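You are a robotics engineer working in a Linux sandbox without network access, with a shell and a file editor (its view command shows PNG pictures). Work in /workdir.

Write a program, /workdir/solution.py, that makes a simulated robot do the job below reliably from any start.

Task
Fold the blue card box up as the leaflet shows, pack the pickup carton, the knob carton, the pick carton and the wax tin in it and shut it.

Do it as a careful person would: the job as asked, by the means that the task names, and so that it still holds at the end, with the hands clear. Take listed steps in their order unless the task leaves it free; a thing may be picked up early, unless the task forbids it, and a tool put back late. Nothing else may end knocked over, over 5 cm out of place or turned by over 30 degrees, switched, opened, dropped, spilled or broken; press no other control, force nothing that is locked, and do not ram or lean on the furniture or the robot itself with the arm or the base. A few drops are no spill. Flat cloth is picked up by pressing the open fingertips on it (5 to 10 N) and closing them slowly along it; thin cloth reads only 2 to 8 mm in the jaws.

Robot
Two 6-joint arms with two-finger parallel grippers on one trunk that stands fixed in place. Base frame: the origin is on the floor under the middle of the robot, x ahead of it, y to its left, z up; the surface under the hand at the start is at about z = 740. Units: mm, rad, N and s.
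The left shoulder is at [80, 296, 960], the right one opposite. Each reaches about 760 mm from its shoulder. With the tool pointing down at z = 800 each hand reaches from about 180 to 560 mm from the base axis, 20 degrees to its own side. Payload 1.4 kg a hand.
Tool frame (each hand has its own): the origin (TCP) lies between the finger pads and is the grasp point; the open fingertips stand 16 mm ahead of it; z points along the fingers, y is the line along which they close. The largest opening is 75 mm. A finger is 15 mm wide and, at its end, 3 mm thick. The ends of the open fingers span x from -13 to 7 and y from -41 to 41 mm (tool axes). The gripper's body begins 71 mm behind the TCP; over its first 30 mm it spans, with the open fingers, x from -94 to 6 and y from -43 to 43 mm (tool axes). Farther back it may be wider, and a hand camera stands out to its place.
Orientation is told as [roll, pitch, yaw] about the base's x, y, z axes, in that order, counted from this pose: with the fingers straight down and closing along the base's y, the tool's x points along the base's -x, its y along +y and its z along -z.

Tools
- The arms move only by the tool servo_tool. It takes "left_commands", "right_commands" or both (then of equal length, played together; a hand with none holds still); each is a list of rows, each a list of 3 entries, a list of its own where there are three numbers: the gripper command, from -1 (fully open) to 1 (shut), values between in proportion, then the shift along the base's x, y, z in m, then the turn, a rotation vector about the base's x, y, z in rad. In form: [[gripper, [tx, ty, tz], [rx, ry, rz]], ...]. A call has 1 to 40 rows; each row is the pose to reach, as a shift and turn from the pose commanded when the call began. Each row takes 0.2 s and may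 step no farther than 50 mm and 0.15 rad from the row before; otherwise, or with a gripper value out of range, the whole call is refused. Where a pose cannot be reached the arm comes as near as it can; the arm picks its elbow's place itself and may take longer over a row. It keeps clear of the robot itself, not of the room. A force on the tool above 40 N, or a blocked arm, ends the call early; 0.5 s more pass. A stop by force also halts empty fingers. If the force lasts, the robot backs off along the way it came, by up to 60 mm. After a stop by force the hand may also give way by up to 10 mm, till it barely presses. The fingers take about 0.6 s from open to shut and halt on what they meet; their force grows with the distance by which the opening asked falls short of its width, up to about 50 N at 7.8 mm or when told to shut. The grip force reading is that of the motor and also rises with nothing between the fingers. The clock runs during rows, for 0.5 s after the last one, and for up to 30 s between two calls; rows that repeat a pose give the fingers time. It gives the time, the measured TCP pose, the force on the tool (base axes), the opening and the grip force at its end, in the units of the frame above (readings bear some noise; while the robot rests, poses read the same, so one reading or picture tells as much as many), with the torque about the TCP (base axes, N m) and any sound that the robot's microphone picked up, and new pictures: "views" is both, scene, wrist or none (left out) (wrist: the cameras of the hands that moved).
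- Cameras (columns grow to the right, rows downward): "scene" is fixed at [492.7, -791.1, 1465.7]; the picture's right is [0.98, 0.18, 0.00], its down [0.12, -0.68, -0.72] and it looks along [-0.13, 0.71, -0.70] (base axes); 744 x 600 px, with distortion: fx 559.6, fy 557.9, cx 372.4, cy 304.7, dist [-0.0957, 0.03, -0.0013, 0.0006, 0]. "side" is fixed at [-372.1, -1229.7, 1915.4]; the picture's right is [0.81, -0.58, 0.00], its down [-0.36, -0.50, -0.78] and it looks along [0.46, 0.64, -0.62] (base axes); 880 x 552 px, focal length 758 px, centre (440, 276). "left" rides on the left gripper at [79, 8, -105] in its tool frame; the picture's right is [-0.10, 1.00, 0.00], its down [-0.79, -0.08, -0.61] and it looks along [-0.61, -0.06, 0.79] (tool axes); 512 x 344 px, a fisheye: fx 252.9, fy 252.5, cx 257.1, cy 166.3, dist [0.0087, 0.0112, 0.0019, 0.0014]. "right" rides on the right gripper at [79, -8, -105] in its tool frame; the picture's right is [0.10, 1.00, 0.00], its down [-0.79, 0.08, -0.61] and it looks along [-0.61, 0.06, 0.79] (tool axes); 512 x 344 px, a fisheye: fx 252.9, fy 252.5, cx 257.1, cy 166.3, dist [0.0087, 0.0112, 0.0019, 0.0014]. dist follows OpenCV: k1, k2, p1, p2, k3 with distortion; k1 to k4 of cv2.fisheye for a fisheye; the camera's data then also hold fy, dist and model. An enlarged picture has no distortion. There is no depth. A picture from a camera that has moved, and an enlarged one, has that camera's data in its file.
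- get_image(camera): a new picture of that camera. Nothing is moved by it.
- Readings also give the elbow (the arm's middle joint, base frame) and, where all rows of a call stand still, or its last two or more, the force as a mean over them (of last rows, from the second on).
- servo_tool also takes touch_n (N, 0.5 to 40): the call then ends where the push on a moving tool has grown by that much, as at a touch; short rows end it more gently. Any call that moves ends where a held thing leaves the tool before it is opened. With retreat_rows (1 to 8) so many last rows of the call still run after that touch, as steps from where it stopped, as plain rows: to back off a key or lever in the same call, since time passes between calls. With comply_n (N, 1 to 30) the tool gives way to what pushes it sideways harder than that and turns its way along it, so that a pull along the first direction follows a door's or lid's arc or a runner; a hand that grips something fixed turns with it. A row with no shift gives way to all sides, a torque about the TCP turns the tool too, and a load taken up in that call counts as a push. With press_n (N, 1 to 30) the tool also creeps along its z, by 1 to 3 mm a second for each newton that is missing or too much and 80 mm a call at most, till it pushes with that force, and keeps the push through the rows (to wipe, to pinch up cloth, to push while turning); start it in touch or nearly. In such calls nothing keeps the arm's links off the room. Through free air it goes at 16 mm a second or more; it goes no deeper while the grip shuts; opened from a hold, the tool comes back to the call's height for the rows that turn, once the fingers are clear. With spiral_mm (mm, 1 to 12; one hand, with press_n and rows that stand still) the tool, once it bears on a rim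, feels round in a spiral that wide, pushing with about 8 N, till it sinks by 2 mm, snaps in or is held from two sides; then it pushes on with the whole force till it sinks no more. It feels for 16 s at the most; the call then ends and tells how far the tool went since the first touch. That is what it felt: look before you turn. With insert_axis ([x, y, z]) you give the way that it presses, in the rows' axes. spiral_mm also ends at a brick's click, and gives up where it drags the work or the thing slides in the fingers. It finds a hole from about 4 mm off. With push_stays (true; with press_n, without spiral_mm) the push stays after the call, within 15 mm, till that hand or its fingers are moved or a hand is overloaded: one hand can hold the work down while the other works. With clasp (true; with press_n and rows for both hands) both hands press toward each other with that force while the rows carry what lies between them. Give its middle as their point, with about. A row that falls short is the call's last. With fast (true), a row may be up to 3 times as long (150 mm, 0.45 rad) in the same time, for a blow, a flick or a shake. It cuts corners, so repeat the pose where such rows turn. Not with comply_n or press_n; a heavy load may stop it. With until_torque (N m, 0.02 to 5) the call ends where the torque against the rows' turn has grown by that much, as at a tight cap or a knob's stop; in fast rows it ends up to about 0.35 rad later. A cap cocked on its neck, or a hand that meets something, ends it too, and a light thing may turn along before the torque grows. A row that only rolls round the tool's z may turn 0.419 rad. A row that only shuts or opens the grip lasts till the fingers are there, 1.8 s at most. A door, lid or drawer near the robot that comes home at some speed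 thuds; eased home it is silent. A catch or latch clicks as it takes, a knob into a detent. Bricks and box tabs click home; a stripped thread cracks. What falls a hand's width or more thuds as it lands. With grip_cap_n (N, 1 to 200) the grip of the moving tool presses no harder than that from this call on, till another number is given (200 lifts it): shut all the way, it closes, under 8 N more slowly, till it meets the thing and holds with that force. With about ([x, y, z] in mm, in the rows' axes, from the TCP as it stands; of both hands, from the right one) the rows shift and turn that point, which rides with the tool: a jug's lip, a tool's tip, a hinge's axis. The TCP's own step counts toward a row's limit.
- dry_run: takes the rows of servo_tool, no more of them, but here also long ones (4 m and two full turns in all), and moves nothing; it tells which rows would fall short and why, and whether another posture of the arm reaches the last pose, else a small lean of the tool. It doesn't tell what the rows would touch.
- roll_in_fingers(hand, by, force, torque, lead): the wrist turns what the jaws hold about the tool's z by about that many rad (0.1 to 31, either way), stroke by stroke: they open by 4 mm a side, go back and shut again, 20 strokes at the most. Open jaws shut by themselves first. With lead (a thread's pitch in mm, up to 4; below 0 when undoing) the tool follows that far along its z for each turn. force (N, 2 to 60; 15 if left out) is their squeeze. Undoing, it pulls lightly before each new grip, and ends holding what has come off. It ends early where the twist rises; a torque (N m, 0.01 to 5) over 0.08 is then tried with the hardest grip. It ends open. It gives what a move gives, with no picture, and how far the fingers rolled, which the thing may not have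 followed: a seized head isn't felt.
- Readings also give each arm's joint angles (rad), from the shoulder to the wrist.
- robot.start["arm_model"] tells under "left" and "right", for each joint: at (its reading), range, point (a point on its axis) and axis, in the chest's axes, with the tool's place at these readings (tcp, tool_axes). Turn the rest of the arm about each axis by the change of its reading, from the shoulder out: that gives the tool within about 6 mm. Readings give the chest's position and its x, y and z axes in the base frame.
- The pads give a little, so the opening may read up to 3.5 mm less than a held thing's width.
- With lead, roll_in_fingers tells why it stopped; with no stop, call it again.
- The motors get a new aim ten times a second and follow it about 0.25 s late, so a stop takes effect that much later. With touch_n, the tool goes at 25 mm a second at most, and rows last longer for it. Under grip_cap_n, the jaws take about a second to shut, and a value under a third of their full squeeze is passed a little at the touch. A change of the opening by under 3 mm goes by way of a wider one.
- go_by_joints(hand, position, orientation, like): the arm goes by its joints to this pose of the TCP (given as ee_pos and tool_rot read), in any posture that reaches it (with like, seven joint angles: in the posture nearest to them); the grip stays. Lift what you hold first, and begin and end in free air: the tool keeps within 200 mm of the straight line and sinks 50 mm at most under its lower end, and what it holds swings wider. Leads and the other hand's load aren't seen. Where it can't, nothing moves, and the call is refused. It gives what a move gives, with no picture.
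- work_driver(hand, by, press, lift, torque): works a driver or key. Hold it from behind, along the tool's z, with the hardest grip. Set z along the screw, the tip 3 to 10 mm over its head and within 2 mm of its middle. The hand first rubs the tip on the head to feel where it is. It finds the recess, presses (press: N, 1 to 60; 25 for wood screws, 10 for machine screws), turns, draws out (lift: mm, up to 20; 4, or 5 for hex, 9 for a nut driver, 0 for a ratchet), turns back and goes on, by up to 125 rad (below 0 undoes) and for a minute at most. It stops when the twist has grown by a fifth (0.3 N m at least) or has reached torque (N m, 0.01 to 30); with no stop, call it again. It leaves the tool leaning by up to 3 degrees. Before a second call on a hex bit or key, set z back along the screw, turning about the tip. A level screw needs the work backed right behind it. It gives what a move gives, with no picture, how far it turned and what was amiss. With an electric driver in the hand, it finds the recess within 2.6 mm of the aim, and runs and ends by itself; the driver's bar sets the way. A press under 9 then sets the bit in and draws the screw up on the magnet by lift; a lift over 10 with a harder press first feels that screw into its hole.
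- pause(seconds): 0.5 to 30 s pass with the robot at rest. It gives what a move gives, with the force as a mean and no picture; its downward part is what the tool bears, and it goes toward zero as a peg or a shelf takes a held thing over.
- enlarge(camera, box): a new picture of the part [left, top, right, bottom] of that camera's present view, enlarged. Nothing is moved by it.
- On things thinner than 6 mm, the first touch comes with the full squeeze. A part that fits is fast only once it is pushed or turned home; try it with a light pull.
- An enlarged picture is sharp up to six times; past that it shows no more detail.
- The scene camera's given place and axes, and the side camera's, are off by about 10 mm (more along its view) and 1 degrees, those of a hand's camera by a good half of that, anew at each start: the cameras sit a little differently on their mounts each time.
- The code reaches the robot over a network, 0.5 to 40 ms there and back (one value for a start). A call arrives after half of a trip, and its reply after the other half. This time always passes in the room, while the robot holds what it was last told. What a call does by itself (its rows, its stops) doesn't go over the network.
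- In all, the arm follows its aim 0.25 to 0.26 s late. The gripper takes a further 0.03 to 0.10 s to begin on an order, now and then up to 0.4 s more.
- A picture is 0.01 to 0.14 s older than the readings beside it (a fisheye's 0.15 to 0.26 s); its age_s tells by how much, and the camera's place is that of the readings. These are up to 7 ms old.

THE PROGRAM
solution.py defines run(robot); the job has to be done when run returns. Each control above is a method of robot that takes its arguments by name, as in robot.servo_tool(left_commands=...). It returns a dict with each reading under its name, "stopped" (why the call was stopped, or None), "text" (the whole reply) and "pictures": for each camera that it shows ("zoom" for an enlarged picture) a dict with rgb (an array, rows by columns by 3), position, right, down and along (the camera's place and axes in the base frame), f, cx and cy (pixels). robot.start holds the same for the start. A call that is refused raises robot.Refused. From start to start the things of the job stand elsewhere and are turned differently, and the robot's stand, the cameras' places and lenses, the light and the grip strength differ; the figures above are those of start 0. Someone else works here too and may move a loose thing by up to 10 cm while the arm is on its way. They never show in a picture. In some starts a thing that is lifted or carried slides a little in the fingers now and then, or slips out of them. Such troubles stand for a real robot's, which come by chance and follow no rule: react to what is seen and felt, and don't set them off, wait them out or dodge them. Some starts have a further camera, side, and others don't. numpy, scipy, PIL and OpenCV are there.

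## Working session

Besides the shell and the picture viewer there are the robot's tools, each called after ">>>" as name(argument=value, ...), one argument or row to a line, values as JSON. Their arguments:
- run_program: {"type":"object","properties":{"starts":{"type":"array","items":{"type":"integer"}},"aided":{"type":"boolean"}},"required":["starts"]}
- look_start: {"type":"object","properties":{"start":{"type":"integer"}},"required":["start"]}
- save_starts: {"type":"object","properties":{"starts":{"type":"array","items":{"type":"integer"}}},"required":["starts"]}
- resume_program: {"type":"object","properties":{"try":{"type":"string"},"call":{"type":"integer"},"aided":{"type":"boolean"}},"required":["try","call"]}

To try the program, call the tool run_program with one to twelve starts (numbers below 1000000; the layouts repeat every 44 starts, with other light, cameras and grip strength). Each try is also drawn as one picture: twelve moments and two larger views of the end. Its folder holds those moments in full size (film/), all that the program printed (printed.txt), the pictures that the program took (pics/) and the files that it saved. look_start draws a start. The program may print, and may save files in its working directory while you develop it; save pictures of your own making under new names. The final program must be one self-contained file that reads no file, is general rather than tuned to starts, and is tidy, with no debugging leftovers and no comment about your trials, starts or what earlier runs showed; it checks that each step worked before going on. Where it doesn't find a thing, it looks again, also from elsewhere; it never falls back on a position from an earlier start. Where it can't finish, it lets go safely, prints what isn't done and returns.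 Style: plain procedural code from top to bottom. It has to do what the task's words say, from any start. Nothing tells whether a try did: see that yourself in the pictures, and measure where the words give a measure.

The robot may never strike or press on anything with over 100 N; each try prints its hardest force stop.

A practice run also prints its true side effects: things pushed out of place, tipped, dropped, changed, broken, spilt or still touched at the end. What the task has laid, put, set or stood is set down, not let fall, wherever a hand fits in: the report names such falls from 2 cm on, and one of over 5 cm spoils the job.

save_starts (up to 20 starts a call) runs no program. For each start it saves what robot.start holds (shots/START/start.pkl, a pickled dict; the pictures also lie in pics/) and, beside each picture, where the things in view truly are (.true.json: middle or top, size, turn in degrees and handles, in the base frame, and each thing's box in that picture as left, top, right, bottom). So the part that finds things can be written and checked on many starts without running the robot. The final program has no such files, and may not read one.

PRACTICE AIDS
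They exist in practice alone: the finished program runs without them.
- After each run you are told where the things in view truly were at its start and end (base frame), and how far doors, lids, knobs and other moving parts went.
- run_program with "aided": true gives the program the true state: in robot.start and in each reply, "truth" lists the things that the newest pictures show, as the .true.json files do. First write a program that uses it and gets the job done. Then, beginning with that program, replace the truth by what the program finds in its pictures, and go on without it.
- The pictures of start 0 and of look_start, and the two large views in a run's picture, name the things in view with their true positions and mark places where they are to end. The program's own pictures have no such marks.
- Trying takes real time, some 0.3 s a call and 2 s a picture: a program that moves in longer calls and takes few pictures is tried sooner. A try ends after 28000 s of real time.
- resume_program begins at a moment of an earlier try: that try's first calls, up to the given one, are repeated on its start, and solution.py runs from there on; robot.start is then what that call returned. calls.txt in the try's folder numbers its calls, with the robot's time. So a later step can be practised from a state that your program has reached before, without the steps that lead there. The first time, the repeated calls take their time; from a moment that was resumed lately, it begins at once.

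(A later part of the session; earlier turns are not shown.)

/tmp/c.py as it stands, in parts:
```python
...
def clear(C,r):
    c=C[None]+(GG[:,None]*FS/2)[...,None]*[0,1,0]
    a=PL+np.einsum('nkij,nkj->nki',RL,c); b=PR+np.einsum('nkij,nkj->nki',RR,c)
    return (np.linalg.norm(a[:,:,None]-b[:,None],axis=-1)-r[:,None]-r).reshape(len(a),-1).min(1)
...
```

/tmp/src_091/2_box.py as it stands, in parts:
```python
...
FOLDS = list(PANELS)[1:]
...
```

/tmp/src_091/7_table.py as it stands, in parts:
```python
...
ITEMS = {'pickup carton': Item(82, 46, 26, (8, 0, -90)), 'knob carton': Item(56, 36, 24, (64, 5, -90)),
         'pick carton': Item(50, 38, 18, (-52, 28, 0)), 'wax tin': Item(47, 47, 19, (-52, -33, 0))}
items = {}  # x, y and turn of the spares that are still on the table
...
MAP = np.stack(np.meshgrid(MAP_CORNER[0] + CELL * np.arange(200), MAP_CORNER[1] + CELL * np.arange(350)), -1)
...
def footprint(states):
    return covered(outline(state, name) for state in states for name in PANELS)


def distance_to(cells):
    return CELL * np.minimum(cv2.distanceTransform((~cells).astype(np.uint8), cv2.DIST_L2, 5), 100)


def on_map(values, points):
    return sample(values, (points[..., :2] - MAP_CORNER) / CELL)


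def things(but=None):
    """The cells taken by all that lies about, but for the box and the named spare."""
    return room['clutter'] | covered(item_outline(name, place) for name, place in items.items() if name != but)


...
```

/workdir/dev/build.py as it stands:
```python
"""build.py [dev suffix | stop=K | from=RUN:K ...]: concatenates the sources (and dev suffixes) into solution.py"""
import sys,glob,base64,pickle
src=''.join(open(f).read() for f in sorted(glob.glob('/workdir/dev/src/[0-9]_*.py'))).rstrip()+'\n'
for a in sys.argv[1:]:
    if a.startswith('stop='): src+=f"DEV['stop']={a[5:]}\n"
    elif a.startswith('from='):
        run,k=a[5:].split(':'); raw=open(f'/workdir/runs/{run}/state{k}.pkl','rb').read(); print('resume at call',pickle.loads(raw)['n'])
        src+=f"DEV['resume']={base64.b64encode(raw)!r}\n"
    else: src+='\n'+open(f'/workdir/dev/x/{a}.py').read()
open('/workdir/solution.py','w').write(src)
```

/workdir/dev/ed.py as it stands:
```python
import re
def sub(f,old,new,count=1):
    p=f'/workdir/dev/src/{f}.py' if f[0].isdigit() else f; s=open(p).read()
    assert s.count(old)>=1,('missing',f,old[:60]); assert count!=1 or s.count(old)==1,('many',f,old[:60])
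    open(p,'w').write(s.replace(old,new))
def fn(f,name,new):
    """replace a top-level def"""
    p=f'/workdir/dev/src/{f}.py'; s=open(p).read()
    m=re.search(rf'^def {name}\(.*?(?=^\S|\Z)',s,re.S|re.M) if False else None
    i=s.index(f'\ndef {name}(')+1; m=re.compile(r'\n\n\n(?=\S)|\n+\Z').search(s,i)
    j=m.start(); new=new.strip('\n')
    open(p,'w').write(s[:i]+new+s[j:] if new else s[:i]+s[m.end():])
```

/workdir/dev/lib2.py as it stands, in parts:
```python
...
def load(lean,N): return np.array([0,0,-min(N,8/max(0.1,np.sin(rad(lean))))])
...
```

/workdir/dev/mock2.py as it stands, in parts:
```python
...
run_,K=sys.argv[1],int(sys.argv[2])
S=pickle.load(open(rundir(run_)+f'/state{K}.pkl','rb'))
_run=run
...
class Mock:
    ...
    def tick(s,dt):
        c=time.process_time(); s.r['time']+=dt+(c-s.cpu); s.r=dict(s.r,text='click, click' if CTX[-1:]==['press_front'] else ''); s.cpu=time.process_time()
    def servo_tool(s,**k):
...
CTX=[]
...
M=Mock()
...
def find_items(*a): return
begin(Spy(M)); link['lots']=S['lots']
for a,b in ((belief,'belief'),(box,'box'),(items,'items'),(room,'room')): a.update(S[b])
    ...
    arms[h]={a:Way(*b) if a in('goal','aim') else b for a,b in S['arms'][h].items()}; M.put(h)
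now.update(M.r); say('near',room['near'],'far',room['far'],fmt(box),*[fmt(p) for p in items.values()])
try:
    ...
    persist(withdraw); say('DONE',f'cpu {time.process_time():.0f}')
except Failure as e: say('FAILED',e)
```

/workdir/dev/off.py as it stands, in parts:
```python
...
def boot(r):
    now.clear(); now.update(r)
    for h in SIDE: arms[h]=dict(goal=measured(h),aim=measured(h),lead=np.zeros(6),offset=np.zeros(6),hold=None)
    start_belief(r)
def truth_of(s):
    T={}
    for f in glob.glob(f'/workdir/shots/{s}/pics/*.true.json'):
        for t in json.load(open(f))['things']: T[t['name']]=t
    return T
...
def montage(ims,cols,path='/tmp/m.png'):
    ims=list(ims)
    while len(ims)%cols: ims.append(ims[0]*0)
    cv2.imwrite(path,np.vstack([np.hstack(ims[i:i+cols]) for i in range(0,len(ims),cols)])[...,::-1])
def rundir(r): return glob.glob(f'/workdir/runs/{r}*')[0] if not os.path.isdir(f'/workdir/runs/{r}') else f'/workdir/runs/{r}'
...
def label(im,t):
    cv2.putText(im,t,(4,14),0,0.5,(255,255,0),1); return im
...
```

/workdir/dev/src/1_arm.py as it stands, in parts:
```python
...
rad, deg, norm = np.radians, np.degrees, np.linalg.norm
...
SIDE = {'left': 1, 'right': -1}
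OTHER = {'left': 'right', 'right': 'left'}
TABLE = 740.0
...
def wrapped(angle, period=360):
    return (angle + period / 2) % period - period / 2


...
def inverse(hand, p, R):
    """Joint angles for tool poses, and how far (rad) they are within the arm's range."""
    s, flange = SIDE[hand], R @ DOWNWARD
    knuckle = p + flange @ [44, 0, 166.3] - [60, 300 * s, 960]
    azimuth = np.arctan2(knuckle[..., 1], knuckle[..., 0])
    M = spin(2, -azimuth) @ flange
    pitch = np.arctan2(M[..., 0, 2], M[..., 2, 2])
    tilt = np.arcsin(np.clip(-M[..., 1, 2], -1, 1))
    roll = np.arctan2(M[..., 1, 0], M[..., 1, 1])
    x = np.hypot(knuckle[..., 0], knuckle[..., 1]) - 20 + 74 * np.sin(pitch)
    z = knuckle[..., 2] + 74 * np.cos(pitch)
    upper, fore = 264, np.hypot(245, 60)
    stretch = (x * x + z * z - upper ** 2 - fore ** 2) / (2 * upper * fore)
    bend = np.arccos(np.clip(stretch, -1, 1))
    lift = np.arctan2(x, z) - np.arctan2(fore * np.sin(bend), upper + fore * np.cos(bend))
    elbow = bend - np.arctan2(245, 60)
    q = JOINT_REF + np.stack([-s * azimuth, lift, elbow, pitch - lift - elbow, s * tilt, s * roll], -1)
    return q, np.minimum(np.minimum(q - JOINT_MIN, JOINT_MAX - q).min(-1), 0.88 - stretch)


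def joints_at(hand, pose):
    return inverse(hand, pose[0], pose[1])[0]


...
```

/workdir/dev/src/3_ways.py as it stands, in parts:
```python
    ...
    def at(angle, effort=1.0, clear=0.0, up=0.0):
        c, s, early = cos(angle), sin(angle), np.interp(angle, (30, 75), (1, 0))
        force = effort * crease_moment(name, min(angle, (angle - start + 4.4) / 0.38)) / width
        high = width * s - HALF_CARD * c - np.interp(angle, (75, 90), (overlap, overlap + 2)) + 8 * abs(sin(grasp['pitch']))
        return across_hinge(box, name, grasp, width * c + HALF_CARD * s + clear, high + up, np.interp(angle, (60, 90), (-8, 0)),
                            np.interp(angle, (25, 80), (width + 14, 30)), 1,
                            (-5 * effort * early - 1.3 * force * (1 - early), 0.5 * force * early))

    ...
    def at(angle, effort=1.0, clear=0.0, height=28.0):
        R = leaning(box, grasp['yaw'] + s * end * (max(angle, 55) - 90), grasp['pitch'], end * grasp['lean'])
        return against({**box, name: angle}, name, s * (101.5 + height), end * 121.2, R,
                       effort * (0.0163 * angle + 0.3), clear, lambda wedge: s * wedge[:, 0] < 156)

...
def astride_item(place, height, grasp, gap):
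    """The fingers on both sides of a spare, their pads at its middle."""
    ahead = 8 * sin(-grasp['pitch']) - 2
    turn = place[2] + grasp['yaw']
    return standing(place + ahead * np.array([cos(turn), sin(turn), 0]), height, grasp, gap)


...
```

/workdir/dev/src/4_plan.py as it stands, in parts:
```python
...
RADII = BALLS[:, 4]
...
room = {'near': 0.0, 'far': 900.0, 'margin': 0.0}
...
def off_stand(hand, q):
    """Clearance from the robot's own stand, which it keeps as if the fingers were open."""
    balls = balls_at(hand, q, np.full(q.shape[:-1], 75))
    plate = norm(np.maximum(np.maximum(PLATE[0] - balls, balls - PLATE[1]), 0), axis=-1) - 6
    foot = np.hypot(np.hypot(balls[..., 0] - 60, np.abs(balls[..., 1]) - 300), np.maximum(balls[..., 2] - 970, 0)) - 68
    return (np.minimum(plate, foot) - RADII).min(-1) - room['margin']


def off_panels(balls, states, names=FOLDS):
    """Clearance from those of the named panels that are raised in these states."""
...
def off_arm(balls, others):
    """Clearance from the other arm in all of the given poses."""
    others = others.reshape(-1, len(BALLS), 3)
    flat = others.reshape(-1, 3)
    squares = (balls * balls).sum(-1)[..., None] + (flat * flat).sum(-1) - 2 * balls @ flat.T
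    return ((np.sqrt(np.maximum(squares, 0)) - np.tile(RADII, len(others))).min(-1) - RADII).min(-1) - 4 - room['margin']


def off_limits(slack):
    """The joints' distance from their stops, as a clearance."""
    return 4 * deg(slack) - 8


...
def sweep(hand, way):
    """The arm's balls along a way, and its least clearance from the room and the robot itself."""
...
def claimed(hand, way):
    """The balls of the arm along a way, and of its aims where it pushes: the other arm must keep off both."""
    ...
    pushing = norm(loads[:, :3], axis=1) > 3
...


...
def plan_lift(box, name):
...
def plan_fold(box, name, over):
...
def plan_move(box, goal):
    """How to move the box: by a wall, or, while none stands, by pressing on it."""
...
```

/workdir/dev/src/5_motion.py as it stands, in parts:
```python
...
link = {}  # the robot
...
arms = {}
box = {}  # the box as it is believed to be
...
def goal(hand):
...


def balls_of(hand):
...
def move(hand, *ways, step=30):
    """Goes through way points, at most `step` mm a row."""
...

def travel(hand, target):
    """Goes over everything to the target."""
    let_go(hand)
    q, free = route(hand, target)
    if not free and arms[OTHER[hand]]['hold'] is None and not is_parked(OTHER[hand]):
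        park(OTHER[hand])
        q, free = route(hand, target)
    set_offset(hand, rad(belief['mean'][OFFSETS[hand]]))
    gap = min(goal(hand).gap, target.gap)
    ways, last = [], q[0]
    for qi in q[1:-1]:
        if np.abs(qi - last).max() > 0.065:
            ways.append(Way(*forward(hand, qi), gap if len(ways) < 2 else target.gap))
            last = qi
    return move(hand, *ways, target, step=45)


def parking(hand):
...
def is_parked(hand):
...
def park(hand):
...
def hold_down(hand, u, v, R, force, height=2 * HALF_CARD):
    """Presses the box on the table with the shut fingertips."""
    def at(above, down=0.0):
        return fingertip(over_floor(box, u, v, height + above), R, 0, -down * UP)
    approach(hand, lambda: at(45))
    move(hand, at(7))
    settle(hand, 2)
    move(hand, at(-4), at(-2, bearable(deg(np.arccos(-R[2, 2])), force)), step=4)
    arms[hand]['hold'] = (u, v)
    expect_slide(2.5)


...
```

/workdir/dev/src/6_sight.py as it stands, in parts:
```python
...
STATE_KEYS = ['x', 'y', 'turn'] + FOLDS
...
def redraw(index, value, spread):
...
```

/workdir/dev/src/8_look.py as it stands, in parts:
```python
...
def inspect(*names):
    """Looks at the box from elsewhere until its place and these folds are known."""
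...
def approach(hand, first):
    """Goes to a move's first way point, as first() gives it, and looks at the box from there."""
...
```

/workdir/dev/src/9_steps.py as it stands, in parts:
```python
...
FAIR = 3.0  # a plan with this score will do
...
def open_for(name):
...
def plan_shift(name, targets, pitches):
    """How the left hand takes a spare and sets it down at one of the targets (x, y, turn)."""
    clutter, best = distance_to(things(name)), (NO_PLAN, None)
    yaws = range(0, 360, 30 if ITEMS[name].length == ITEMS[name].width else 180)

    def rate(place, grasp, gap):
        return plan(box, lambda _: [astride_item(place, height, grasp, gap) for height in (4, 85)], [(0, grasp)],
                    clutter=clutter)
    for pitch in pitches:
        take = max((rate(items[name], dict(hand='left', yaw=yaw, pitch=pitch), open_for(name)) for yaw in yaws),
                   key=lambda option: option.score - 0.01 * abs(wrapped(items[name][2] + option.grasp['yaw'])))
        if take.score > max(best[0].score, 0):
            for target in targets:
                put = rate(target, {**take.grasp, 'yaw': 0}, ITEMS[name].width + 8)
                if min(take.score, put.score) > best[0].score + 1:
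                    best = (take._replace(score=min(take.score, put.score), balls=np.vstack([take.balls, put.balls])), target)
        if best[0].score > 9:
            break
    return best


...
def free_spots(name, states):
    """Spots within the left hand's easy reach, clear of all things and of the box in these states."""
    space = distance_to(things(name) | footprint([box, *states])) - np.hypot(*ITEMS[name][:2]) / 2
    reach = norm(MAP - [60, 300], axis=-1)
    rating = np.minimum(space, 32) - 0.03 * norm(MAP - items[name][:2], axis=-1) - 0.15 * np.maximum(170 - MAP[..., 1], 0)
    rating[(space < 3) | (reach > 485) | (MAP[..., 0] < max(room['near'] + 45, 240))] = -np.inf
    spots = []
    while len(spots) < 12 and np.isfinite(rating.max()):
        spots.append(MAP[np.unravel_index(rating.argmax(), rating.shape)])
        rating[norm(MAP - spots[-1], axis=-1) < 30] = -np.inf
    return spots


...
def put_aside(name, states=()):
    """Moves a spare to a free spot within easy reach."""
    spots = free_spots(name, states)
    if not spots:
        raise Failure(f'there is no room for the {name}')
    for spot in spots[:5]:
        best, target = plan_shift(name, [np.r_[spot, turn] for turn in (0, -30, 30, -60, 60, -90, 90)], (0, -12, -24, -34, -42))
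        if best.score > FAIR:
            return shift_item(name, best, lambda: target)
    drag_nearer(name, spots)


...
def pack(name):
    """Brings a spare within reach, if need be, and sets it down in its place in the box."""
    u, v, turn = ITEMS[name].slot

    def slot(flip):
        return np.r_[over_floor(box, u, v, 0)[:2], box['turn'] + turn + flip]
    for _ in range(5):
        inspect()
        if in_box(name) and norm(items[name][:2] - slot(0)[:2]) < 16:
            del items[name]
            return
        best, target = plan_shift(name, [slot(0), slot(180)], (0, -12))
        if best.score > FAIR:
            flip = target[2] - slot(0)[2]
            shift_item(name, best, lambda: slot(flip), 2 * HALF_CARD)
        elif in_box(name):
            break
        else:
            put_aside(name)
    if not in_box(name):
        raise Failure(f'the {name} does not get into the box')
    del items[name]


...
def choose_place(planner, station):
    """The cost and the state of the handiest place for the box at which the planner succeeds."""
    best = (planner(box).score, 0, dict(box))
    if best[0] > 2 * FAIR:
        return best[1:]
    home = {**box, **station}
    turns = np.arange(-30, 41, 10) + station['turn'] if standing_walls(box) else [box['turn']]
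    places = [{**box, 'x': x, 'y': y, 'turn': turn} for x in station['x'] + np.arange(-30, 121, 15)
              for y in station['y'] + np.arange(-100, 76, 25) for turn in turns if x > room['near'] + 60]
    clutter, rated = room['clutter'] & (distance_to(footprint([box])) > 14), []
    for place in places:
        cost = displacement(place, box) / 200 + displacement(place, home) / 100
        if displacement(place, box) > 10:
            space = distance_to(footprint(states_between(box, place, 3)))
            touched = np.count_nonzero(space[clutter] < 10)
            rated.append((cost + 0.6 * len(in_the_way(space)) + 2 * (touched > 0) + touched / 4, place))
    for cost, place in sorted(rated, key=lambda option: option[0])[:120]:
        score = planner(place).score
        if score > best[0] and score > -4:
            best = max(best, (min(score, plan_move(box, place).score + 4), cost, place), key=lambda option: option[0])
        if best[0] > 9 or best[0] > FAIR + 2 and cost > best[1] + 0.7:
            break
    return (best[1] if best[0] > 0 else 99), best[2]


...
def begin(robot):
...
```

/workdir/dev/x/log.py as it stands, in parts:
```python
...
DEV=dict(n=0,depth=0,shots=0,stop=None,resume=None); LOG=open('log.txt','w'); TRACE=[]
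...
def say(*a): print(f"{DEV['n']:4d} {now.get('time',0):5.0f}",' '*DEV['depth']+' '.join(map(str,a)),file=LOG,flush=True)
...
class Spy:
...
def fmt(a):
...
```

```bash
cd /workdir/dev; ls ../shots; python3 - <<'E'
exec(open('/workdir/dev/off.py').read())
for s in (0,3):
    for n,t in truth_of(s).items():
        if 'blue card box' not in n[:13] or n=='blue card box': print(s,n,{k:v for k,v in t.items() if k in('centre','top','size','yaw')})
ims=[]
for r in ['091_start0','091_start5','091_start7','091_start10']:
    S=pickle.load(open(rundir(r)+'/state1.pkl','rb')); print(r,S['room']['near'],S['room']['far'])
    items.clear(); items.update(S['items']); box.update(S['box']); room.update(S['room'])
    im=np.zeros(MAP.shape[:2]+(3,),np.uint8); im[room['clutter']]=(120,120,120); im[footprint([box])]=(0,80,255); im[things()&~room['clutter']]=(255,200,0)
    im[:,int((room['near']-60)/4)]=(255,0,0)
    ims.append(label(cv2.resize(im[::-1],None,fx=1.5,fy=1.5,interpolation=0),r))
montage(ims,4)
E
tail -25 /tmp/mock10.txt | cut -c1-150
```

```text
0
1
10
11
12
13
14
15
16
17
18
19
2
3
4
5
6
7
8
9
0 blue card box {'centre': [354.0, -99.0, 741.0], 'size': [203.0, 163.0, 3.0], 'yaw': -155.0}
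0 pickup carton {'centre': [388.0, 181.0, 753.0], 'size': [82.0, 46.0, 26.0], 'yaw': -76.0}
0 knob carton {'centre': [244.0, 146.0, 752.0], 'size': [56.0, 36.0, 24.0], 'yaw': -35.0}
0 pick carton {'centre': [293.0, 256.0, 749.0], 'size': [50.0, 38.0, 18.0], 'yaw': 123.0}
0 wax tin {'centre': [518.0, 220.0, 749.0], 'size': [47.0, 47.0, 19.0], 'yaw': 92.0}
0 new roller {'centre': [338.0, 360.0, 758.0], 'size': [39.0, 39.0, 36.0], 'yaw': -70.0}
0 crank {'centre': [353.0, 485.0, 805.0], 'size': [96.0, 26.0, 41.0], 'yaw': -90.0}
3 blue card box {'centre': [419.0, -141.0, 741.0], 'size': [203.0, 163.0, 3.0], 'yaw': -172.0}
3 pickup carton {'centre': [705.0, 116.0, 753.0], 'size': [82.0, 46.0, 26.0], 'yaw': 42.0}
3 knob carton {'centre': [550.0, 100.0, 752.0], 'size': [56.0, 36.0, 24.0], 'yaw': -147.0}
3 pick carton {'centre': [442.0, 144.0, 749.0], 'size': [50.0, 38.0, 18.0], 'yaw': -76.0}
3 wax tin {'centre': [535.0, 191.0, 749.0], 'size': [47.0, 47.0, 19.0], 'yaw': 53.0}
3 red thumb nut {'centre': [453.0, 470.0, 813.0], 'size': [27.0, 27.0, 13.0], 'yaw': -90.0}
3 white spacer {'centre': [453.0, 470.0, 802.0], 'size': [21.0, 21.0, 10.0], 'yaw': -93.0}
3 crank {'centre': [453.0, 435.0, 805.0], 'size': [96.0, 26.0, 41.0], 'yaw': -90.0}
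3 rusty roller {'centre': [453.0, 470.0, 778.0], 'size': [39.0, 39.0, 36.0], 'yaw': -90.0}
3 small black nut {'centre': [476.0, 503.0, 779.0], 'size': [15.0, 15.0, 9.0], 'yaw': -90.0}
3 brass guide roller {'centre': [476.0, 503.0, 767.0], 'size': [31.0, 31.0, 14.0], 'yaw': -90.0}
091_start0 188.0 616.0
091_start5 200.0 632.0
091_start7 156.0 588.0
091_start10 156.0 616.0
 351   693  bend flap 103 (368 -60 8)
 351   693     choose_place -> 0 (368 -60 8) 0s
 351   693    make_room -> P(17 {hand: right, flip: -1, along: 0, pitch: 0} (0, -155)) 1s
 351   693   hold_down left 0 -155 . 18
 361   719   overbend 1 calls 3N true None
 365   727 == 6 the back wall cpu 89
 365   727 swing_back
 365   727    choose_place -> 0 (368 -60 8) 0s
 365   727   make_room -> P(16 None None) 0s
 365   727  hold_down left 0 10 . 15
 380   761 == 7 packing cpu 89
 380   761 pack pickup carton
 380   761  pick_up pickup carton {hand: left, yaw: 0, pitch: -12}
 386   771  put_down pickup carton {hand: left, yaw: 0, pitch: -12} . 3
 394   783 pack knob carton
 394   783  pick_up knob carton {hand: left, yaw: 0, pitch: -12}
 400   795  put_down knob carton {hand: left, yaw: 0, pitch: -12} . 3
 408   807 pack pick carton
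 408   807  pick_up pick carton {hand: left, yaw: 0, pitch: 0}
 414   818  put_down pick carton {hand: left, yaw: 0, pitch: 0} . 3
 422   828 pack wax tin
 422   828  put_aside wax tin
 422   828   drag_nearer wax tin .
 422   828    !! Failure the wax tin is out of reach
 422   828 FAILED the wax tin is out of reach
```

View /tmp/m.png

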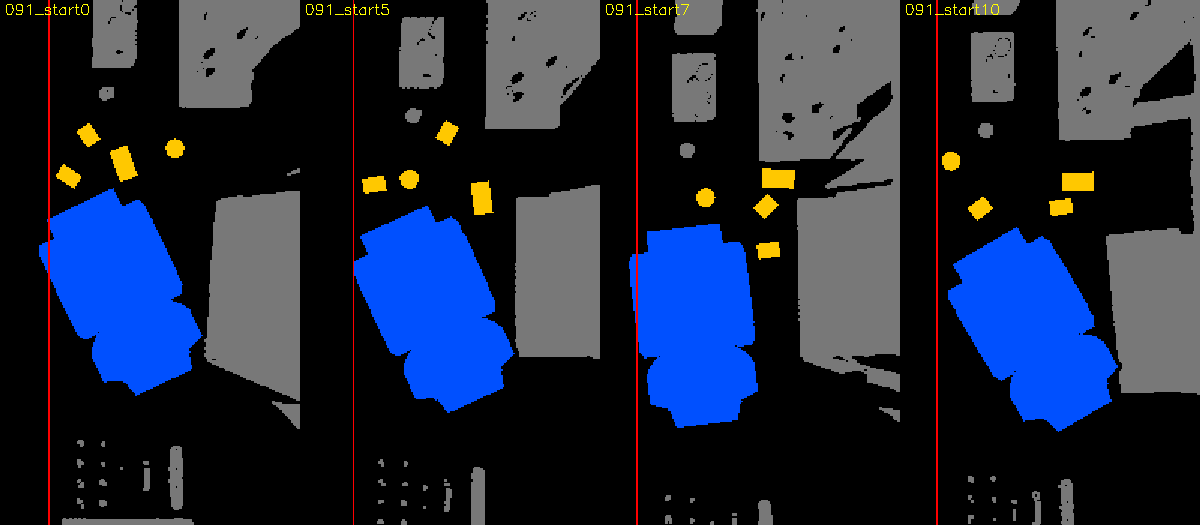

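```bash
cd /workdir/dev; cat > synth.py <<'E'
def synth(s):
    T=truth_of(s); b=T['blue card box']
    e=T['new roller']['centre'][0]-148 if 'new roller' in T else T['crank']['centre'][0]-163
    box.update({k:0. for k in FOLDS},x=b['centre'][0],y=b['centre'][1],turn=wrapped(b['yaw']+180))
    for i,k in enumerate(STATE_KEYS): redraw(i,box[k],0.5)
    items.clear(); items.update({n:np.r_[T[n]['centre'][:2],T[n]['yaw']%180] for n in ITEMS})
    x,y=MAP[...,0],MAP[...,1]
    c=(x>e+428)&(y>-340)&(y<110)|(x>e+320)&(y>400)|(x>e+105)&(x<e+225)&(y>425)|(y<-580)
    if 'new roller' in T: c|=norm(MAP-T['new roller']['centre'][:2],axis=-1)<22
    room.update(near=e+4,far=e+428,clutter=c,margin=0.)
    return e
E
cat > /tmp/r.py <<'E'
exec(open('/workdir/dev/off.py').read()); exec(open('/workdir/dev/synth.py').read())
boot(pickle.load(open('/workdir/shots/0/start.pkl','rb')))
for s in range(20):
    e=synth(s)
    for name,p in items.items():
        if p[0]<285:
            out=[]
            for hand in SIDE:
                res=[]
                for yaw in range(0,360,30 if name=='wax tin' else 180):
                    for pitch in (0,-12,12,-24,24,-34,34,-42,42):
                        g=dict(hand=hand,yaw=yaw,pitch=pitch); way=[astride_item(p,h,g,open_for(name)) for h in (4,85)]
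                        q,slack=inverse(hand,np.array([w.p for w in way]),np.array([w.R for w in way]))
                        res.append((min(sweep(hand,way)[1],22)-abs(pitch)/100,wrapped(p[2]+yaw),pitch,off_limits(slack).min(),off_stand(hand,q).min()))
                out.append(hand[0]+' %.0f yaw %.0f pitch %.0f (lim %.0f stand %.0f)'%max(res))
            print(s,e,name,p,*out,sep=' | ')
E
python3 /tmp/r.py
```

```text
0 | 190.0 | knob carton | [244. 146. 145.] | l 22 yaw -35 pitch 12 (lim 122 stand 32) | r 22 yaw -35 pitch 12 (lim 52 stand 32)
5 | 190.0 | knob carton | [239. 124.  10.] | l 22 yaw 10 pitch 12 (lim 139 stand 24) | r 3 yaw 10 pitch 0 (lim 30 stand 3)
10 | 140.0 | pick carton | [267.  52.  31.] | l 22 yaw 31 pitch 12 (lim 144 stand 47) | r 22 yaw 31 pitch 12 (lim 24 stand 47)
10 | 140.0 | wax tin | [196. 181. 152.] | l 20 yaw 2 pitch 34 (lim 85 stand 20) | r 4 yaw -28 pitch 42 (lim 29 stand 4)
12 | 240.0 | wax tin | [279.   5.  94.] | l 22 yaw 34 pitch 0 (lim 138 stand 29) | r 22 yaw 94 pitch 0 (lim 127 stand 46)
15 | 190.0 | pick carton | [280. 202. 124.] | l 22 yaw -56 pitch 0 (lim 156 stand 52) | r 22 yaw 124 pitch -42 (lim 39 stand 55)
15 | 190.0 | wax tin | [232.  46. 109.] | l 22 yaw 49 pitch 12 (lim 100 stand 26) | r 22 yaw 49 pitch 12 (lim 41 stand 26)
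18 | 240.0 | pick carton | [275.  32.  37.] | l 22 yaw 37 pitch 0 (lim 137 stand 28) | r 22 yaw 37 pitch 0 (lim 105 stand 28)
19 | 240.0 | wax tin | [272. 127. 106.] | l 22 yaw 76 pitch 0 (lim 34 stand 46) | r 22 yaw -44 pitch 0 (lim 52 stand 31)
```

```bash
cd /workdir/dev; cat > /tmp/p.py <<'E'
exec(open('/workdir/dev/ed.py').read())
sub('9_steps',"(0, -12, -24, -34, -42))\n        if best.score > FAIR:","(0, -12, 12, -24, 24, -34, 32, -42))\n        if best.score > FAIR:")
sub('9_steps',"[slot(0), slot(180)], (0, -12))","[slot(0), slot(180)], (0, -12, 12))")
sub('/workdir/dev/mock2.py',"S=pickle.load(open(rundir(run_)+f'/state{K}.pkl','rb'))","S=pickle.load(open(rundir('091_start0' if run_.isdigit() else run_)+f'/state{K}.pkl','rb'))")
sub('/workdir/dev/mock2.py',"now.update(M.r); say(","if run_.isdigit(): exec(open('/workdir/dev/synth.py').read()); synth(int(run_))\nnow.update(M.r); say(")
sub('/workdir/dev/mock2.py',"'click, click' if CTX[-1:]==['press_front'] else ''","'click, click' if CTX[-1:]==['press_front'] and not link['clicks'] else ''")
E
python3 /tmp/p.py
cat > mockall.sh <<'E'
#!/bin/bash
export OMP_NUM_THREADS=1 OPENBLAS_NUM_THREADS=1
echo "$@" | tr ' ' '\n' | xargs -P2 -I{} sh -c 'python3 /workdir/dev/mock2.py {} 1 > /tmp/mock{}.txt 2>&1'
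for s in "$@"; do f=/tmp/mock$s.txt; echo "$s: moves $(grep -c move_box $f) aside $(grep -c put_aside $f) drag $(grep -c drag_nearer $f) tight $(grep -c TIGHT $f) setb $(grep -c '!! Set' $f) | $(tail -1 $f | sed -E 's/ +/ /g' | cut -c1-110)"; done
E
chmod +x mockall.sh; time ./mockall.sh $(seq 0 19)
```

```text
0: moves 2 aside 5 drag 0 tight 2 setb 0 |  429 768 FAILED the knob carton does not get into the box
1: moves 4 aside 3 drag 0 tight 2 setb 0 |  498 943 DONE cpu 37
2: moves 4 aside 4 drag 1 tight 4 setb 0 |  507 942 DONE cpu 26
3: moves 1 aside 0 drag 0 tight 0 setb 0 |  44 78 FAILED the arms cannot get at the box
4: moves 4 aside 3 drag 1 tight 2 setb 0 |  493 932 DONE cpu 32
5: moves 3 aside 6 drag 0 tight 2 setb 0 |  455 828 FAILED the knob carton does not get into the box
6: moves 3 aside 1 drag 0 tight 5 setb 1 | RecursionError: maximum recursion depth exceeded
7: moves 3 aside 3 drag 0 tight 2 setb 0 |  486 924 DONE cpu 45
8: moves 5 aside 2 drag 1 tight 2 setb 0 |  486 919 DONE cpu 26
9: moves 4 aside 1 drag 0 tight 2 setb 0 |  471 895 DONE cpu 25
10: moves 2 aside 3 drag 0 tight 0 setb 0 |  479 917 DONE cpu 45
11: moves 4 aside 3 drag 0 tight 2 setb 0 |  499 946 DONE cpu 27
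12: moves 5 aside 3 drag 0 tight 2 setb 0 |  502 951 DONE cpu 58
13: moves 5 aside 3 drag 0 tight 1 setb 0 |  508 967 DONE cpu 35
14: moves 2 aside 2 drag 0 tight 0 setb 0 |  467 899 DONE cpu 44
15: moves 2 aside 0 drag 0 tight 0 setb 0 |  439 849 DONE cpu 40
16: moves 4 aside 1 drag 0 tight 2 setb 0 |  468 874 DONE cpu 29
17: moves 4 aside 1 drag 0 tight 4 setb 1 | RecursionError: maximum recursion depth exceeded
18: moves 4 aside 3 drag 1 tight 2 setb 0 |  494 930 DONE cpu 30
19: moves 5 aside 2 drag 0 tight 2 setb 0 |  491 920 DONE cpu 26
real	5m54.630s
user	10m23.319s
sys	0m53.993s
```

```bash
cd /workdir/dev; f() { grep -v -e 'choose_place -> 0' -e ' crease ' -e hold_down /tmp/mock$1.txt | sed -E 's/\(375 -120 2\)//; s/\(368 -60 8\)//; s/hand: //; s/ +/ /g' | cut -c1-150; }; f 0 | grep -A14 'pack knob'; echo; f 3; echo; f 6 | grep -B4 -A6 -m1 '!! Set'; f 6 | tail -12;  f 17 | grep -B3 -A4 -m1 '!! Set'; grep -h TIGHT /tmp/mock{1,2,4,7,8,9}.txt | sed -E 's/ +/ /g'; f 12 | grep -E 'move_box|choose|==|near'
```

```text
 359 676 pack knob carton
 359 676 put_aside knob carton
 359 676 pick_up knob carton {left, yaw: 180, pitch: 12}
 365 687 put_down knob carton {left, yaw: 180, pitch: 12} . 0
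 373 697 put_aside knob carton
 373 697 pick_up knob carton {left, yaw: 0, pitch: 12}
 379 706 put_down knob carton {left, yaw: 0, pitch: 12} . 0
 387 715 put_aside knob carton
 387 715 pick_up knob carton {left, yaw: 0, pitch: 12}
 393 724 put_down knob carton {left, yaw: 0, pitch: 12} . 0
 401 733 put_aside knob carton
 401 733 pick_up knob carton {left, yaw: 0, pitch: 12}
 407 742 put_down knob carton {left, yaw: 0, pitch: 12} . 0
 415 750 put_aside knob carton
 415 750 pick_up knob carton {left, yaw: 0, pitch: 12}

 0 0 near 294.0 far 718.0 (419 -141 8) [705. 116. 42.] [550. 100. 33.] [442. 144. 104.] [535. 191. 53.]
 0 0 == 1 the side walls cpu 0
 0 0 choose_place -> 99 (419 -141 8) 1s
 0 0 fold side+ 86 157 164 
 0 0 move_box (375 -120 8)
 8 15 make_room -> P(19 {right, flip: 1, along: 0, pitch: 3} None) 1s
 8 15 lift side+ right {right, flip: 1, along: 0, pitch: 3}
 25 38 bend side+ 157 
 25 38 make_room -> P(17 {right, flip: 1, along: 0, pitch: 22} (0, 50)) 0s
 40 70 overbend 5 calls 6N true None
 44 78 fold side- 86 157 164 
 44 78 choose_place -> 99 (375 -120 8) 2s
 44 78 choose_place -> 99 (375 -120 8) 2s
 44 78 choose_place -> 99 (375 -120 8) 2s
 44 78 choose_place -> 99 (375 -120 8) 2s
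 44 78 !! Failure the arms cannot get at the box
 44 78 FAILED the arms cannot get at the box

 274 519 fold wing- 89 158 168 
 274 519 choose_place -> 1 (383 -85 18) 2s
 274 519 move_box (383 -85 18)
 282 537 make_room -> P(11 {right, flip: 1, along: -12, pitch: 3} None) 3s
 282 537 !! Setback out of reach
 282 537 back_off
 289 547 make_room -> P(11 {right, flip: 1, along: -12, pitch: 3} None) 1s
Traceback (most recent call last):
 File "/workdir/dev/mock2.py", line 70, in <module>
 say('==',k,name,f'cpu {time.process_time():.0f}'); room['margin']=0.; step()
 ~~~~^^
 File "<string>", line 41, in g
 File "<string>", line 887, in travel
 File "<string>", line 861, in route
 File "<string>", line 738, in balls_of
 File "<string>", line 726, in true_joints
 File "<string>", line 718, in measured
 File "<string>", line 722, in opening
RecursionError: maximum recursion depth exceeded
 283 545 choose_place -> 1 (383 -85 18) 2s
 283 545 move_box (383 -85 18)
 291 562 make_room -> P(11 {right, flip: 1, along: -12, pitch: 3} None) 3s
 291 562 !! Setback out of reach
 291 562 back_off
 298 572 make_room -> P(11 {right, flip: 1, along: -12, pitch: 3} None) 1s
Traceback (most recent call last):
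 File "/workdir/dev/mock2.py", line 70, in <module>
 257 486 TIGHT left ['hold_down', 'travel'] arm 22 stand 69 joint -4.4
```

```bash
cd /workdir/dev; cat > /tmp/p.py <<'E'
exec(open('/workdir/dev/ed.py').read())
sub('5_motion','''def travel(hand, target):
    """Goes over everything to the target."""''','''def travel(hand, target, has_way=True):
    """Goes over everything to the target; if it has the right of way, the other arm makes room."""''')
sub('5_motion','''    if not free and arms[OTHER[hand]]['hold'] is None and not is_parked(OTHER[hand]):
        park(OTHER[hand])''','''    if has_way and not free and arms[OTHER[hand]]['hold'] is None and not is_parked(OTHER[hand]):
        travel(OTHER[hand], parking(OTHER[hand]), False)''')
sub('9_steps',"np.arange(-30, 121, 15)","np.arange(-30, 166, 15)")
sub('9_steps',"- 0.15 * np.maximum(170 - MAP[..., 1], 0)","- 0.15 * np.maximum(170 - MAP[..., 1], 0)")
sub('9_steps',"max(room['near'] + 45, 240)","max(room['near'] + 45, 285)")
sub('/workdir/dev/mock2.py',"except Failure as e: say('FAILED',e)","except Failure as e: say('FAILED',e)\n")
E
python3 /tmp/p.py; cat > /tmp/dbg.py <<'E'
import re
s=open('/workdir/dev/mock2.py').read()
s=s.replace("begin(Spy(M))","""_play=play
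def play(hand,rows):
    try: return _play(hand,rows)
    except Setback:
        print(hand,CTX,'from',goal(hand).p,deg(joints_at(hand,goal(hand))))
        for r in rows: q,sl=inverse(hand,r.p,r.R); print(r.p,deg(q),round(deg(sl)))
        raise SystemExit
begin(Spy(M))""")
exec(s)
E
OMP_NUM_THREADS=1 python3 /tmp/dbg.py 6 1 | tail -32 | cut -c1-150
```

```text
 255   482    make_room -> P(6 {hand: right, flip: -1, along: 0, pitch: -12} (-60, -155)) 1s
 255   482   hold_down left -60 -155 . 18
 255   482      TIGHT left ['hold_down', 'travel'] arm 22 stand 69 joint -4.4
 270   515   overbend 5 calls 5N true None
 274   523 fold wing- 89 158 168 (368 -60 8)
 274   523  crease wing- 158 (368 -60 8) 9
 274   523     choose_place -> 1 (383 -85 18) 2s
 274   523    move_box (383 -85 18)
 282   541    make_room -> P(11 {hand: right, flip: 1, along: -12, pitch: 3} None) 3s
right ['travel', 'travel'] from [356.  -11.6 852.5] [41.8 45.  71.1 63.9 90.  23.8]
[371.3   2.  869.7] [41.8 46.4 64.3 66.4 90.  23.8] 14
[384.9  14.2 887.6] [41.8 47.7 57.6 68.9 90.  23.8] 9
[396.9  24.9 906.2] [41.8 49.1 50.9 71.4 90.  23.8] 5
[407.   34.  925.1] [41.8 50.4 44.1 73.9 90.  23.8] 1
[415.5  41.5 944.2] [41.8 51.8 37.4 76.4 90.  23.8] -2
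[422.2  47.5 963.2] [41.8 53.1 30.6 78.9 90.  23.8] -4
[427.2  52.  982.1] [41.8 54.5 23.9 81.3 90.  23.8] -6
[ 430.5   54.9 1000.5] [41.8 55.9 17.1 83.8 90.  23.8] -7
[ 443.5   19.4 1015.3] [37.9 52.1 20.5 84.8 90.  21.4] -6
[ 450.9  -18.  1020.4] [34.1 47.6 27.2 84.5 90.  19. ] -5
[ 453.8  -55.7 1024.5] [30.3 43.2 33.9 84.2 90.  16.6] -3
[ 452.3  -93.1 1027.6] [26.4 38.7 40.6 83.9 90.  14.2] -1
[ 446.3 -129.7 1029.7] [22.6 34.3 47.3 83.6 90.  11.8] 3
[ 436.1 -164.9 1030.6] [18.7 29.9 54.1 83.3 90.   9.4] 5
[ 422.  -198.2 1030.4] [14.9 25.4 60.8 83.  90.   7. ] 5
[ 404.3 -229.2 1028.9] [11.  21.  67.5 82.7 90.   4.6] 5
[ 383.2 -257.5 1026.1] [ 7.2 16.5 74.2 82.4 90.   2.2] 6
[ 359.3 -282.6 1022.1] [ 3.4 12.1 80.9 82.1 90.  -0.2] 6
[ 333.  -304.3 1016.6] [-0.5  7.6 87.7 81.8 90.  -2.6] 6
[ 304.7 -322.4 1009.9] [-4.3  3.2 94.4 81.5 90.  -5. ] 6
[ 290.1 -330.   998. ] [-6.2  0.9 99.6 79.5 90.  -6.2] 8
[ 290. -330.  990.] [ -6.2   0.8 101.6  77.7  90.   -6.2] 10
```

```bash
cd /workdir/dev; python3 - <<'E'
exec(open('/workdir/dev/ed.py').read())
sub('1_arm',"np.clip(stretch, -1, 1)","np.clip(stretch, -1, 0.94)")
E
time ./mockall.sh 0 3 5 6; grep -h TIGHT /tmp/mock{0,3,5,6}.txt | sed -E 's/ +/ /g'; grep -E 'move_box|aside|drag|==' /tmp/mock3.txt | sed -E 's/ +/ /g'| tr '\n' ';'
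```

```text
0: moves 2 aside 1 drag 0 tight 2 setb 0 |  449 834 DONE cpu 22
3: moves 1 aside 0 drag 0 tight 0 setb 0 |  44 79 FAILED the arms cannot get at the box
5: moves 3 aside 6 drag 0 tight 2 setb 0 |  455 834 FAILED the knob carton does not get into the box
6: moves 4 aside 2 drag 1 tight 7 setb 0 |  478 917 DONE cpu 51
 231 413 TIGHT left ['hold_down', 'travel'] arm 20 stand 69 joint -3.0
 259 482 TIGHT left ['travel'] arm -2 stand 70 joint 4.1
 257 474 TIGHT left ['hold_down', 'travel'] arm 20 stand 69 joint -3.0
 285 543 TIGHT left ['travel'] arm -2 stand 70 joint 4.1
 18 35 TIGHT left ['hold_down', 'travel'] arm 1 stand 126 joint 12.2
 19 41 TIGHT left ['bend', 'hold_down'] arm 1 stand 189 joint 12.2
 20 42 TIGHT left ['bend', 'hold_down'] arm -3 stand 180 joint 12.2
 21 44 TIGHT left ['bend', 'hold_down'] arm 0 stand 149 joint 12.2
 255 484 TIGHT left ['hold_down', 'travel'] arm 20 stand 69 joint -3.0
 282 543 TIGHT right ['travel', 'travel'] arm 13 stand 123 joint -2.6
 283 549 TIGHT left ['travel'] arm 1 stand 70 joint 4.1
 0 0 == 1 the side walls cpu 0; 0 0 move_box (375 -120 8);
real	1m13.373s
user	1m42.437s
sys	0m7.308s
```

```bash
cd /workdir/dev; f() { grep -v -e 'choose_place -> 0' -e ' crease '  /tmp/mock$1.txt | sed -E 's/\(375 -120 2\)//; s/\(368 -60 8\)//; s/hand: //; s/ +/ /g' | cut -c1-150; }; f 5 | grep -A10 'pack knob'; f 6 | head -14; cat > /tmp/r.py <<'E'
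exec(open('/workdir/dev/off.py').read()); exec(open('/workdir/dev/synth.py').read())
boot(pickle.load(open('/workdir/shots/0/start.pkl','rb')))
synth(3); box.update({'side+':92,'front ear+':-20,'back ear+':-20,'x':375,'y':-120})
for turn in (-28,-8,8,28,42):
  for x in (465,495,510,525):
    print(turn,x,[(round(plan_lift({**box,'x':x,'y':y,'turn':turn},'side-').score),round(plan_fold({**box,'x':x,'y':y,'turn':turn,'side-':17},'side-',157).score),round(plan_move(box,{**box,'x':x,'y':y,'turn':turn}).score)) for y in (-195,-120,-45)])
E
python3 /tmp/r.py
```

```text
 385 739 pack knob carton
 385 739 put_aside knob carton
 385 739 pick_up knob carton {left, yaw: 0, pitch: 12}
 391 753 put_down knob carton {left, yaw: 0, pitch: 12} . 0
 399 762 put_aside knob carton
 399 762 pick_up knob carton {left, yaw: 0, pitch: 0}
 405 772 put_down knob carton {left, yaw: 0, pitch: 0} . 0
 413 780 put_aside knob carton
 413 780 pick_up knob carton {left, yaw: 0, pitch: 0}
 419 789 put_down knob carton {left, yaw: 0, pitch: 0} . 0
 427 798 put_aside knob carton
 0 0 near 294.0 far 718.0 (441 -173 -15) [636. 118. 59.] [379. 177. 132.] [463. 88. 125.] [539. 195. 135.]
 0 0 == 1 the side walls cpu 0
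 0 0 choose_place -> 2 (480 -220 -15) 7s
 0 0 fold side+ 86 157 164 
 0 0 make_room -> P(16 {right, flip: 1, along: 35, pitch: 3} None) 0s
 0 0 lift side+ right {right, flip: 1, along: 35, pitch: 3}
 18 35 bend side+ 157 
 18 35 make_room -> P(14 {right, flip: 1, along: 45, pitch: 22} (-30, 50)) 0s
 18 35 hold_down left -30 50 . 18
 18 35 TIGHT left ['hold_down', 'travel'] arm 1 stand 126 joint 12.2
 19 41 TIGHT left ['bend', 'hold_down'] arm 1 stand 189 joint 12.2
 20 42 TIGHT left ['bend', 'hold_down'] arm -3 stand 180 joint 12.2
 21 44 TIGHT left ['bend', 'hold_down'] arm 0 stand 149 joint 12.2
 32 61 overbend 5 calls 6N true None
-28 465 [(21, 8, 18), (21, 15, 15), (-12, 13, 15)]
-28 495 [(13, 8, 15), (11, 9, 15), (-8, 18, 13)]
-28 510 [(1, 5, 14), (-4, 8, 13), (-30, 12, 13)]
-28 525 [(-15, 5, 14), (-26, 8, 7), (-54, 10, -1)]
-8 465 [(-99, 12, 19), (-99, 13, 17), (-99, 12, 14)]
-8 495 [(0, 12, -11), (-15, 12, 3), (-59, 12, 2)]
-8 510 [(-12, 9, -37), (-13, 15, -21), (-57, 13, -22)]
-8 525 [(-25, 8, -63), (-28, 12, -47), (-52, 12, -49)]
8 465 [(-99, 12, -19), (-99, 12, -28), (-99, 12, -43)]
8 495 [(-22, 12, -72), (-32, 12, -70), (-51, 12, -70)]
8 510 [(-36, 12, -100), (-47, 12, -92), (-71, 12, -70)]
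8 525 [(-52, 12, -128), (-66, 12, -118), (-85, 12, -75)]
28 465 [(8, 13, 2), (-19, 12, -7), (-56, 12, 15)]
28 495 [(-12, 13, -41), (-45, 12, -52), (-90, 12, 3)]
28 510 [(-23, 12, -65), (-61, 12, -76), (-93, 12, -19)]
28 525 [(-36, 12, -89), (-82, 12, -100), (-93, 12, -44)]
42 465 [(12, 16, 19), (-3, 16, 15), (-30, 12, 15)]
42 495 [(-2, 13, 4), (-22, 16, 5), (-74, 12, 15)]
42 510 [(-5, 14, -9), (-34, 16, -14), (-86, 12, 15)]
42 525 [(-8, 12, -29), (-48, 16, -37), (-90, 12, 12)]
```

```bash
cd /workdir/dev; cat > /tmp/p.py <<'E'
exec(open('/workdir/dev/ed.py').read())
sub('5_motion','''    approach(hand, lambda: at(45))
    move(hand, at(7))''','''    if off_arm(claimed(hand, [at(45), at(-2, force)]), balls_of(OTHER[hand])).min() < 9:
        park(OTHER[hand])
    approach(hand, lambda: at(45))
    move(hand, at(7))''')
sub('9_steps','''    for cost, place in sorted(rated, key=lambda option: option[0])[:120]:
        score = planner(place).score
''','''    for count, (cost, place) in enumerate(sorted(rated, key=lambda option: option[0])[:900]):
        score = planner(place).score
''')
sub('9_steps',"if best[0] > 9 or best[0] > FAIR + 2 and cost > best[1] + 0.7:","if best[0] > 9 or best[0] > FAIR + 2 and cost > best[1] + 0.7 or best[0] > 1 and count > 120:")
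s=open('/workdir/dev/mock2.py').read()
s=s.replace("begin(Spy(M))","""_ps=plan_shift
def plan_shift(name,targets,pitches):
    r=_ps(name,targets,pitches)
    if len(targets)==2 and r[0].score<3 and name=='knob carton':
        print(name,items[name],fmt(box),r[0].score)
        cl=distance_to(things(name))
        for t in targets:
            for pitch in pitches:
                way=[astride_item(t,h,dict(yaw=0,pitch=pitch),44) for h in (4,85)]; B,l=sweep('left',way)
                print(t,pitch,round(l),[(n,round(off_panels(B,[box],[n]).min())) for n in FOLDS if off_panels(B,[box],[n]).min()<12],(np.maximum(on_map(cl, B), B[..., 2] - TABLE - 36) - RADII).min())
        for yaw in (0,180):
            way=[astride_item(items[name],h,dict(yaw=yaw,pitch=0),62) for h in (4,85)]; B,l=sweep('left',way); print(yaw,l,off_panels(B,[box]).min())
        DEV['k']=DEV.get('k',0)+1
        if DEV['k']>2: raise SystemExit
    return r
begin(Spy(M))""")
open('/tmp/dbg.py','w').write(s)
E
python3 /tmp/p.py; OMP_NUM_THREADS=1 python3 /tmp/dbg.py 5 1 | tail -20 | cut -c1-150 & ./mockall.sh 3; wait
```

```text
[430.7 -46.1 -82. ] 0 -64 [('side+', 6)] 92.13325717623707
[430.7 -46.1 -82. ] -12 5 [('side+', 1)] 73.5156405281299
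[430.7 -46.1 -82. ] 12 -137 [] 107.85552072562655
[430.7 -46.1  98. ] 0 -88 [('front', 11), ('top', 6), ('inner', 6), ('side+', 1), ('front ear+', 9)] 91.62060546875
[430.7 -46.1  98. ] -12 -102 [('side+', 1)] 104.42989553754558
[430.7 -46.1  98. ] 12 -79 [('front', -2), ('top', -9), ('inner', -9), ('side+', -4), ('front ear+', -5)] 76.11874389648438
0 20.530771872606394 99.0
180 -168.48848631643048 99.0
 400   763  put_aside knob carton
 400   763   pick_up knob carton {hand: left, yaw: 0, pitch: 0}
 406   772   put_down knob carton {hand: left, yaw: 0, pitch: 0} . 0
knob carton [288. 224.   0.] (368 -60 8) -64.04646129151476
[430.7 -46.1 -82. ] 0 -64 [('side+', 6)] 92.13325717623707
[430.7 -46.1 -82. ] -12 5 [('side+', 1)] 73.5156405281299
[430.7 -46.1 -82. ] 12 -137 [] 107.85552072562655
[430.7 -46.1  98. ] 0 -88 [('front', 11), ('top', 6), ('inner', 6), ('side+', 1), ('front ear+', 9)] 91.62060546875
[430.7 -46.1  98. ] -12 -102 [('side+', 1)] 104.42989553754558
[430.7 -46.1  98. ] 12 -79 [('front', -2), ('top', -9), ('inner', -9), ('side+', -4), ('front ear+', -5)] 76.11874389648438
0 20.530771872606394 99.0
180 -168.48848631643048 99.0
3: moves 5 aside 3 drag 1 tight 3 setb 0 |  501 944 DONE cpu 37
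```

```bash
cd /workdir/dev; cat > /tmp/p.py <<'E'
exec(open('/workdir/dev/ed.py').read())
sub('9_steps',"[slot(0), slot(180)], (0, -12, 12))","[slot(0), slot(180)], (0, -12, -21, 12))")
sub('9_steps','''        best, target = plan_shift(name, [np.r_[spot, turn] for turn in (0, -30, 30, -60, 60, -90, 90)], (0, -12, 12, -24, 24, -34, 32, -42))
''','''        targets = [np.r_[spot, turn] for turn in (-75, -45, -105, -15, 15, 45, 75)]
        best, target = plan_shift(name, targets, (0, -12, 12, -24, 24, -34, 32, -42))
''')
sub('9_steps',"if min(take.score, put.score) > best[0].score + 1:","if min(take.score, put.score, 10) > best[0].score + 1:")
sub('9_steps',"        if best.score > FAIR:\n            flip =","        if best.score > (0 if attempt else FAIR):\n            flip =")
sub('9_steps','''    for _ in range(5):
        inspect()
        if in_box''','''    for attempt in range(6):
        inspect()
        if in_box''')
E
python3 /tmp/p.py; ./mockall.sh 5 0; grep -h -E 'put_down' /tmp/mock{5,0}.txt | sed -E 's/ +/ /g'; python3 build.py log
```

```text
5: moves 3 aside 2 drag 0 tight 2 setb 0 |  476 895 DONE cpu 26
0: moves 2 aside 1 drag 0 tight 2 setb 0 |  450 832 DONE cpu 23
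 116 219 put_down pickup carton {hand: left, yaw: 180, pitch: -24} . 0
 378 726 put_down pickup carton {hand: left, yaw: 0, pitch: -12} . 3
 392 750 put_down knob carton {hand: left, yaw: 0, pitch: 12} . 0
 406 772 put_down knob carton {hand: left, yaw: 0, pitch: -21} . 3
 420 797 put_down pick carton {hand: left, yaw: 0, pitch: 0} . 3
 434 819 put_down wax tin {hand: left, yaw: 270, pitch: -12} . 3
 352 668 put_down pickup carton {hand: left, yaw: 180, pitch: -12} . 3
 366 690 put_down knob carton {hand: left, yaw: 180, pitch: 12} . 0
 380 710 put_down knob carton {hand: left, yaw: 0, pitch: -21} . 3
 394 731 put_down pick carton {hand: left, yaw: 180, pitch: 0} . 3
 408 755 put_down wax tin {hand: left, yaw: 270, pitch: -12} . 3
```

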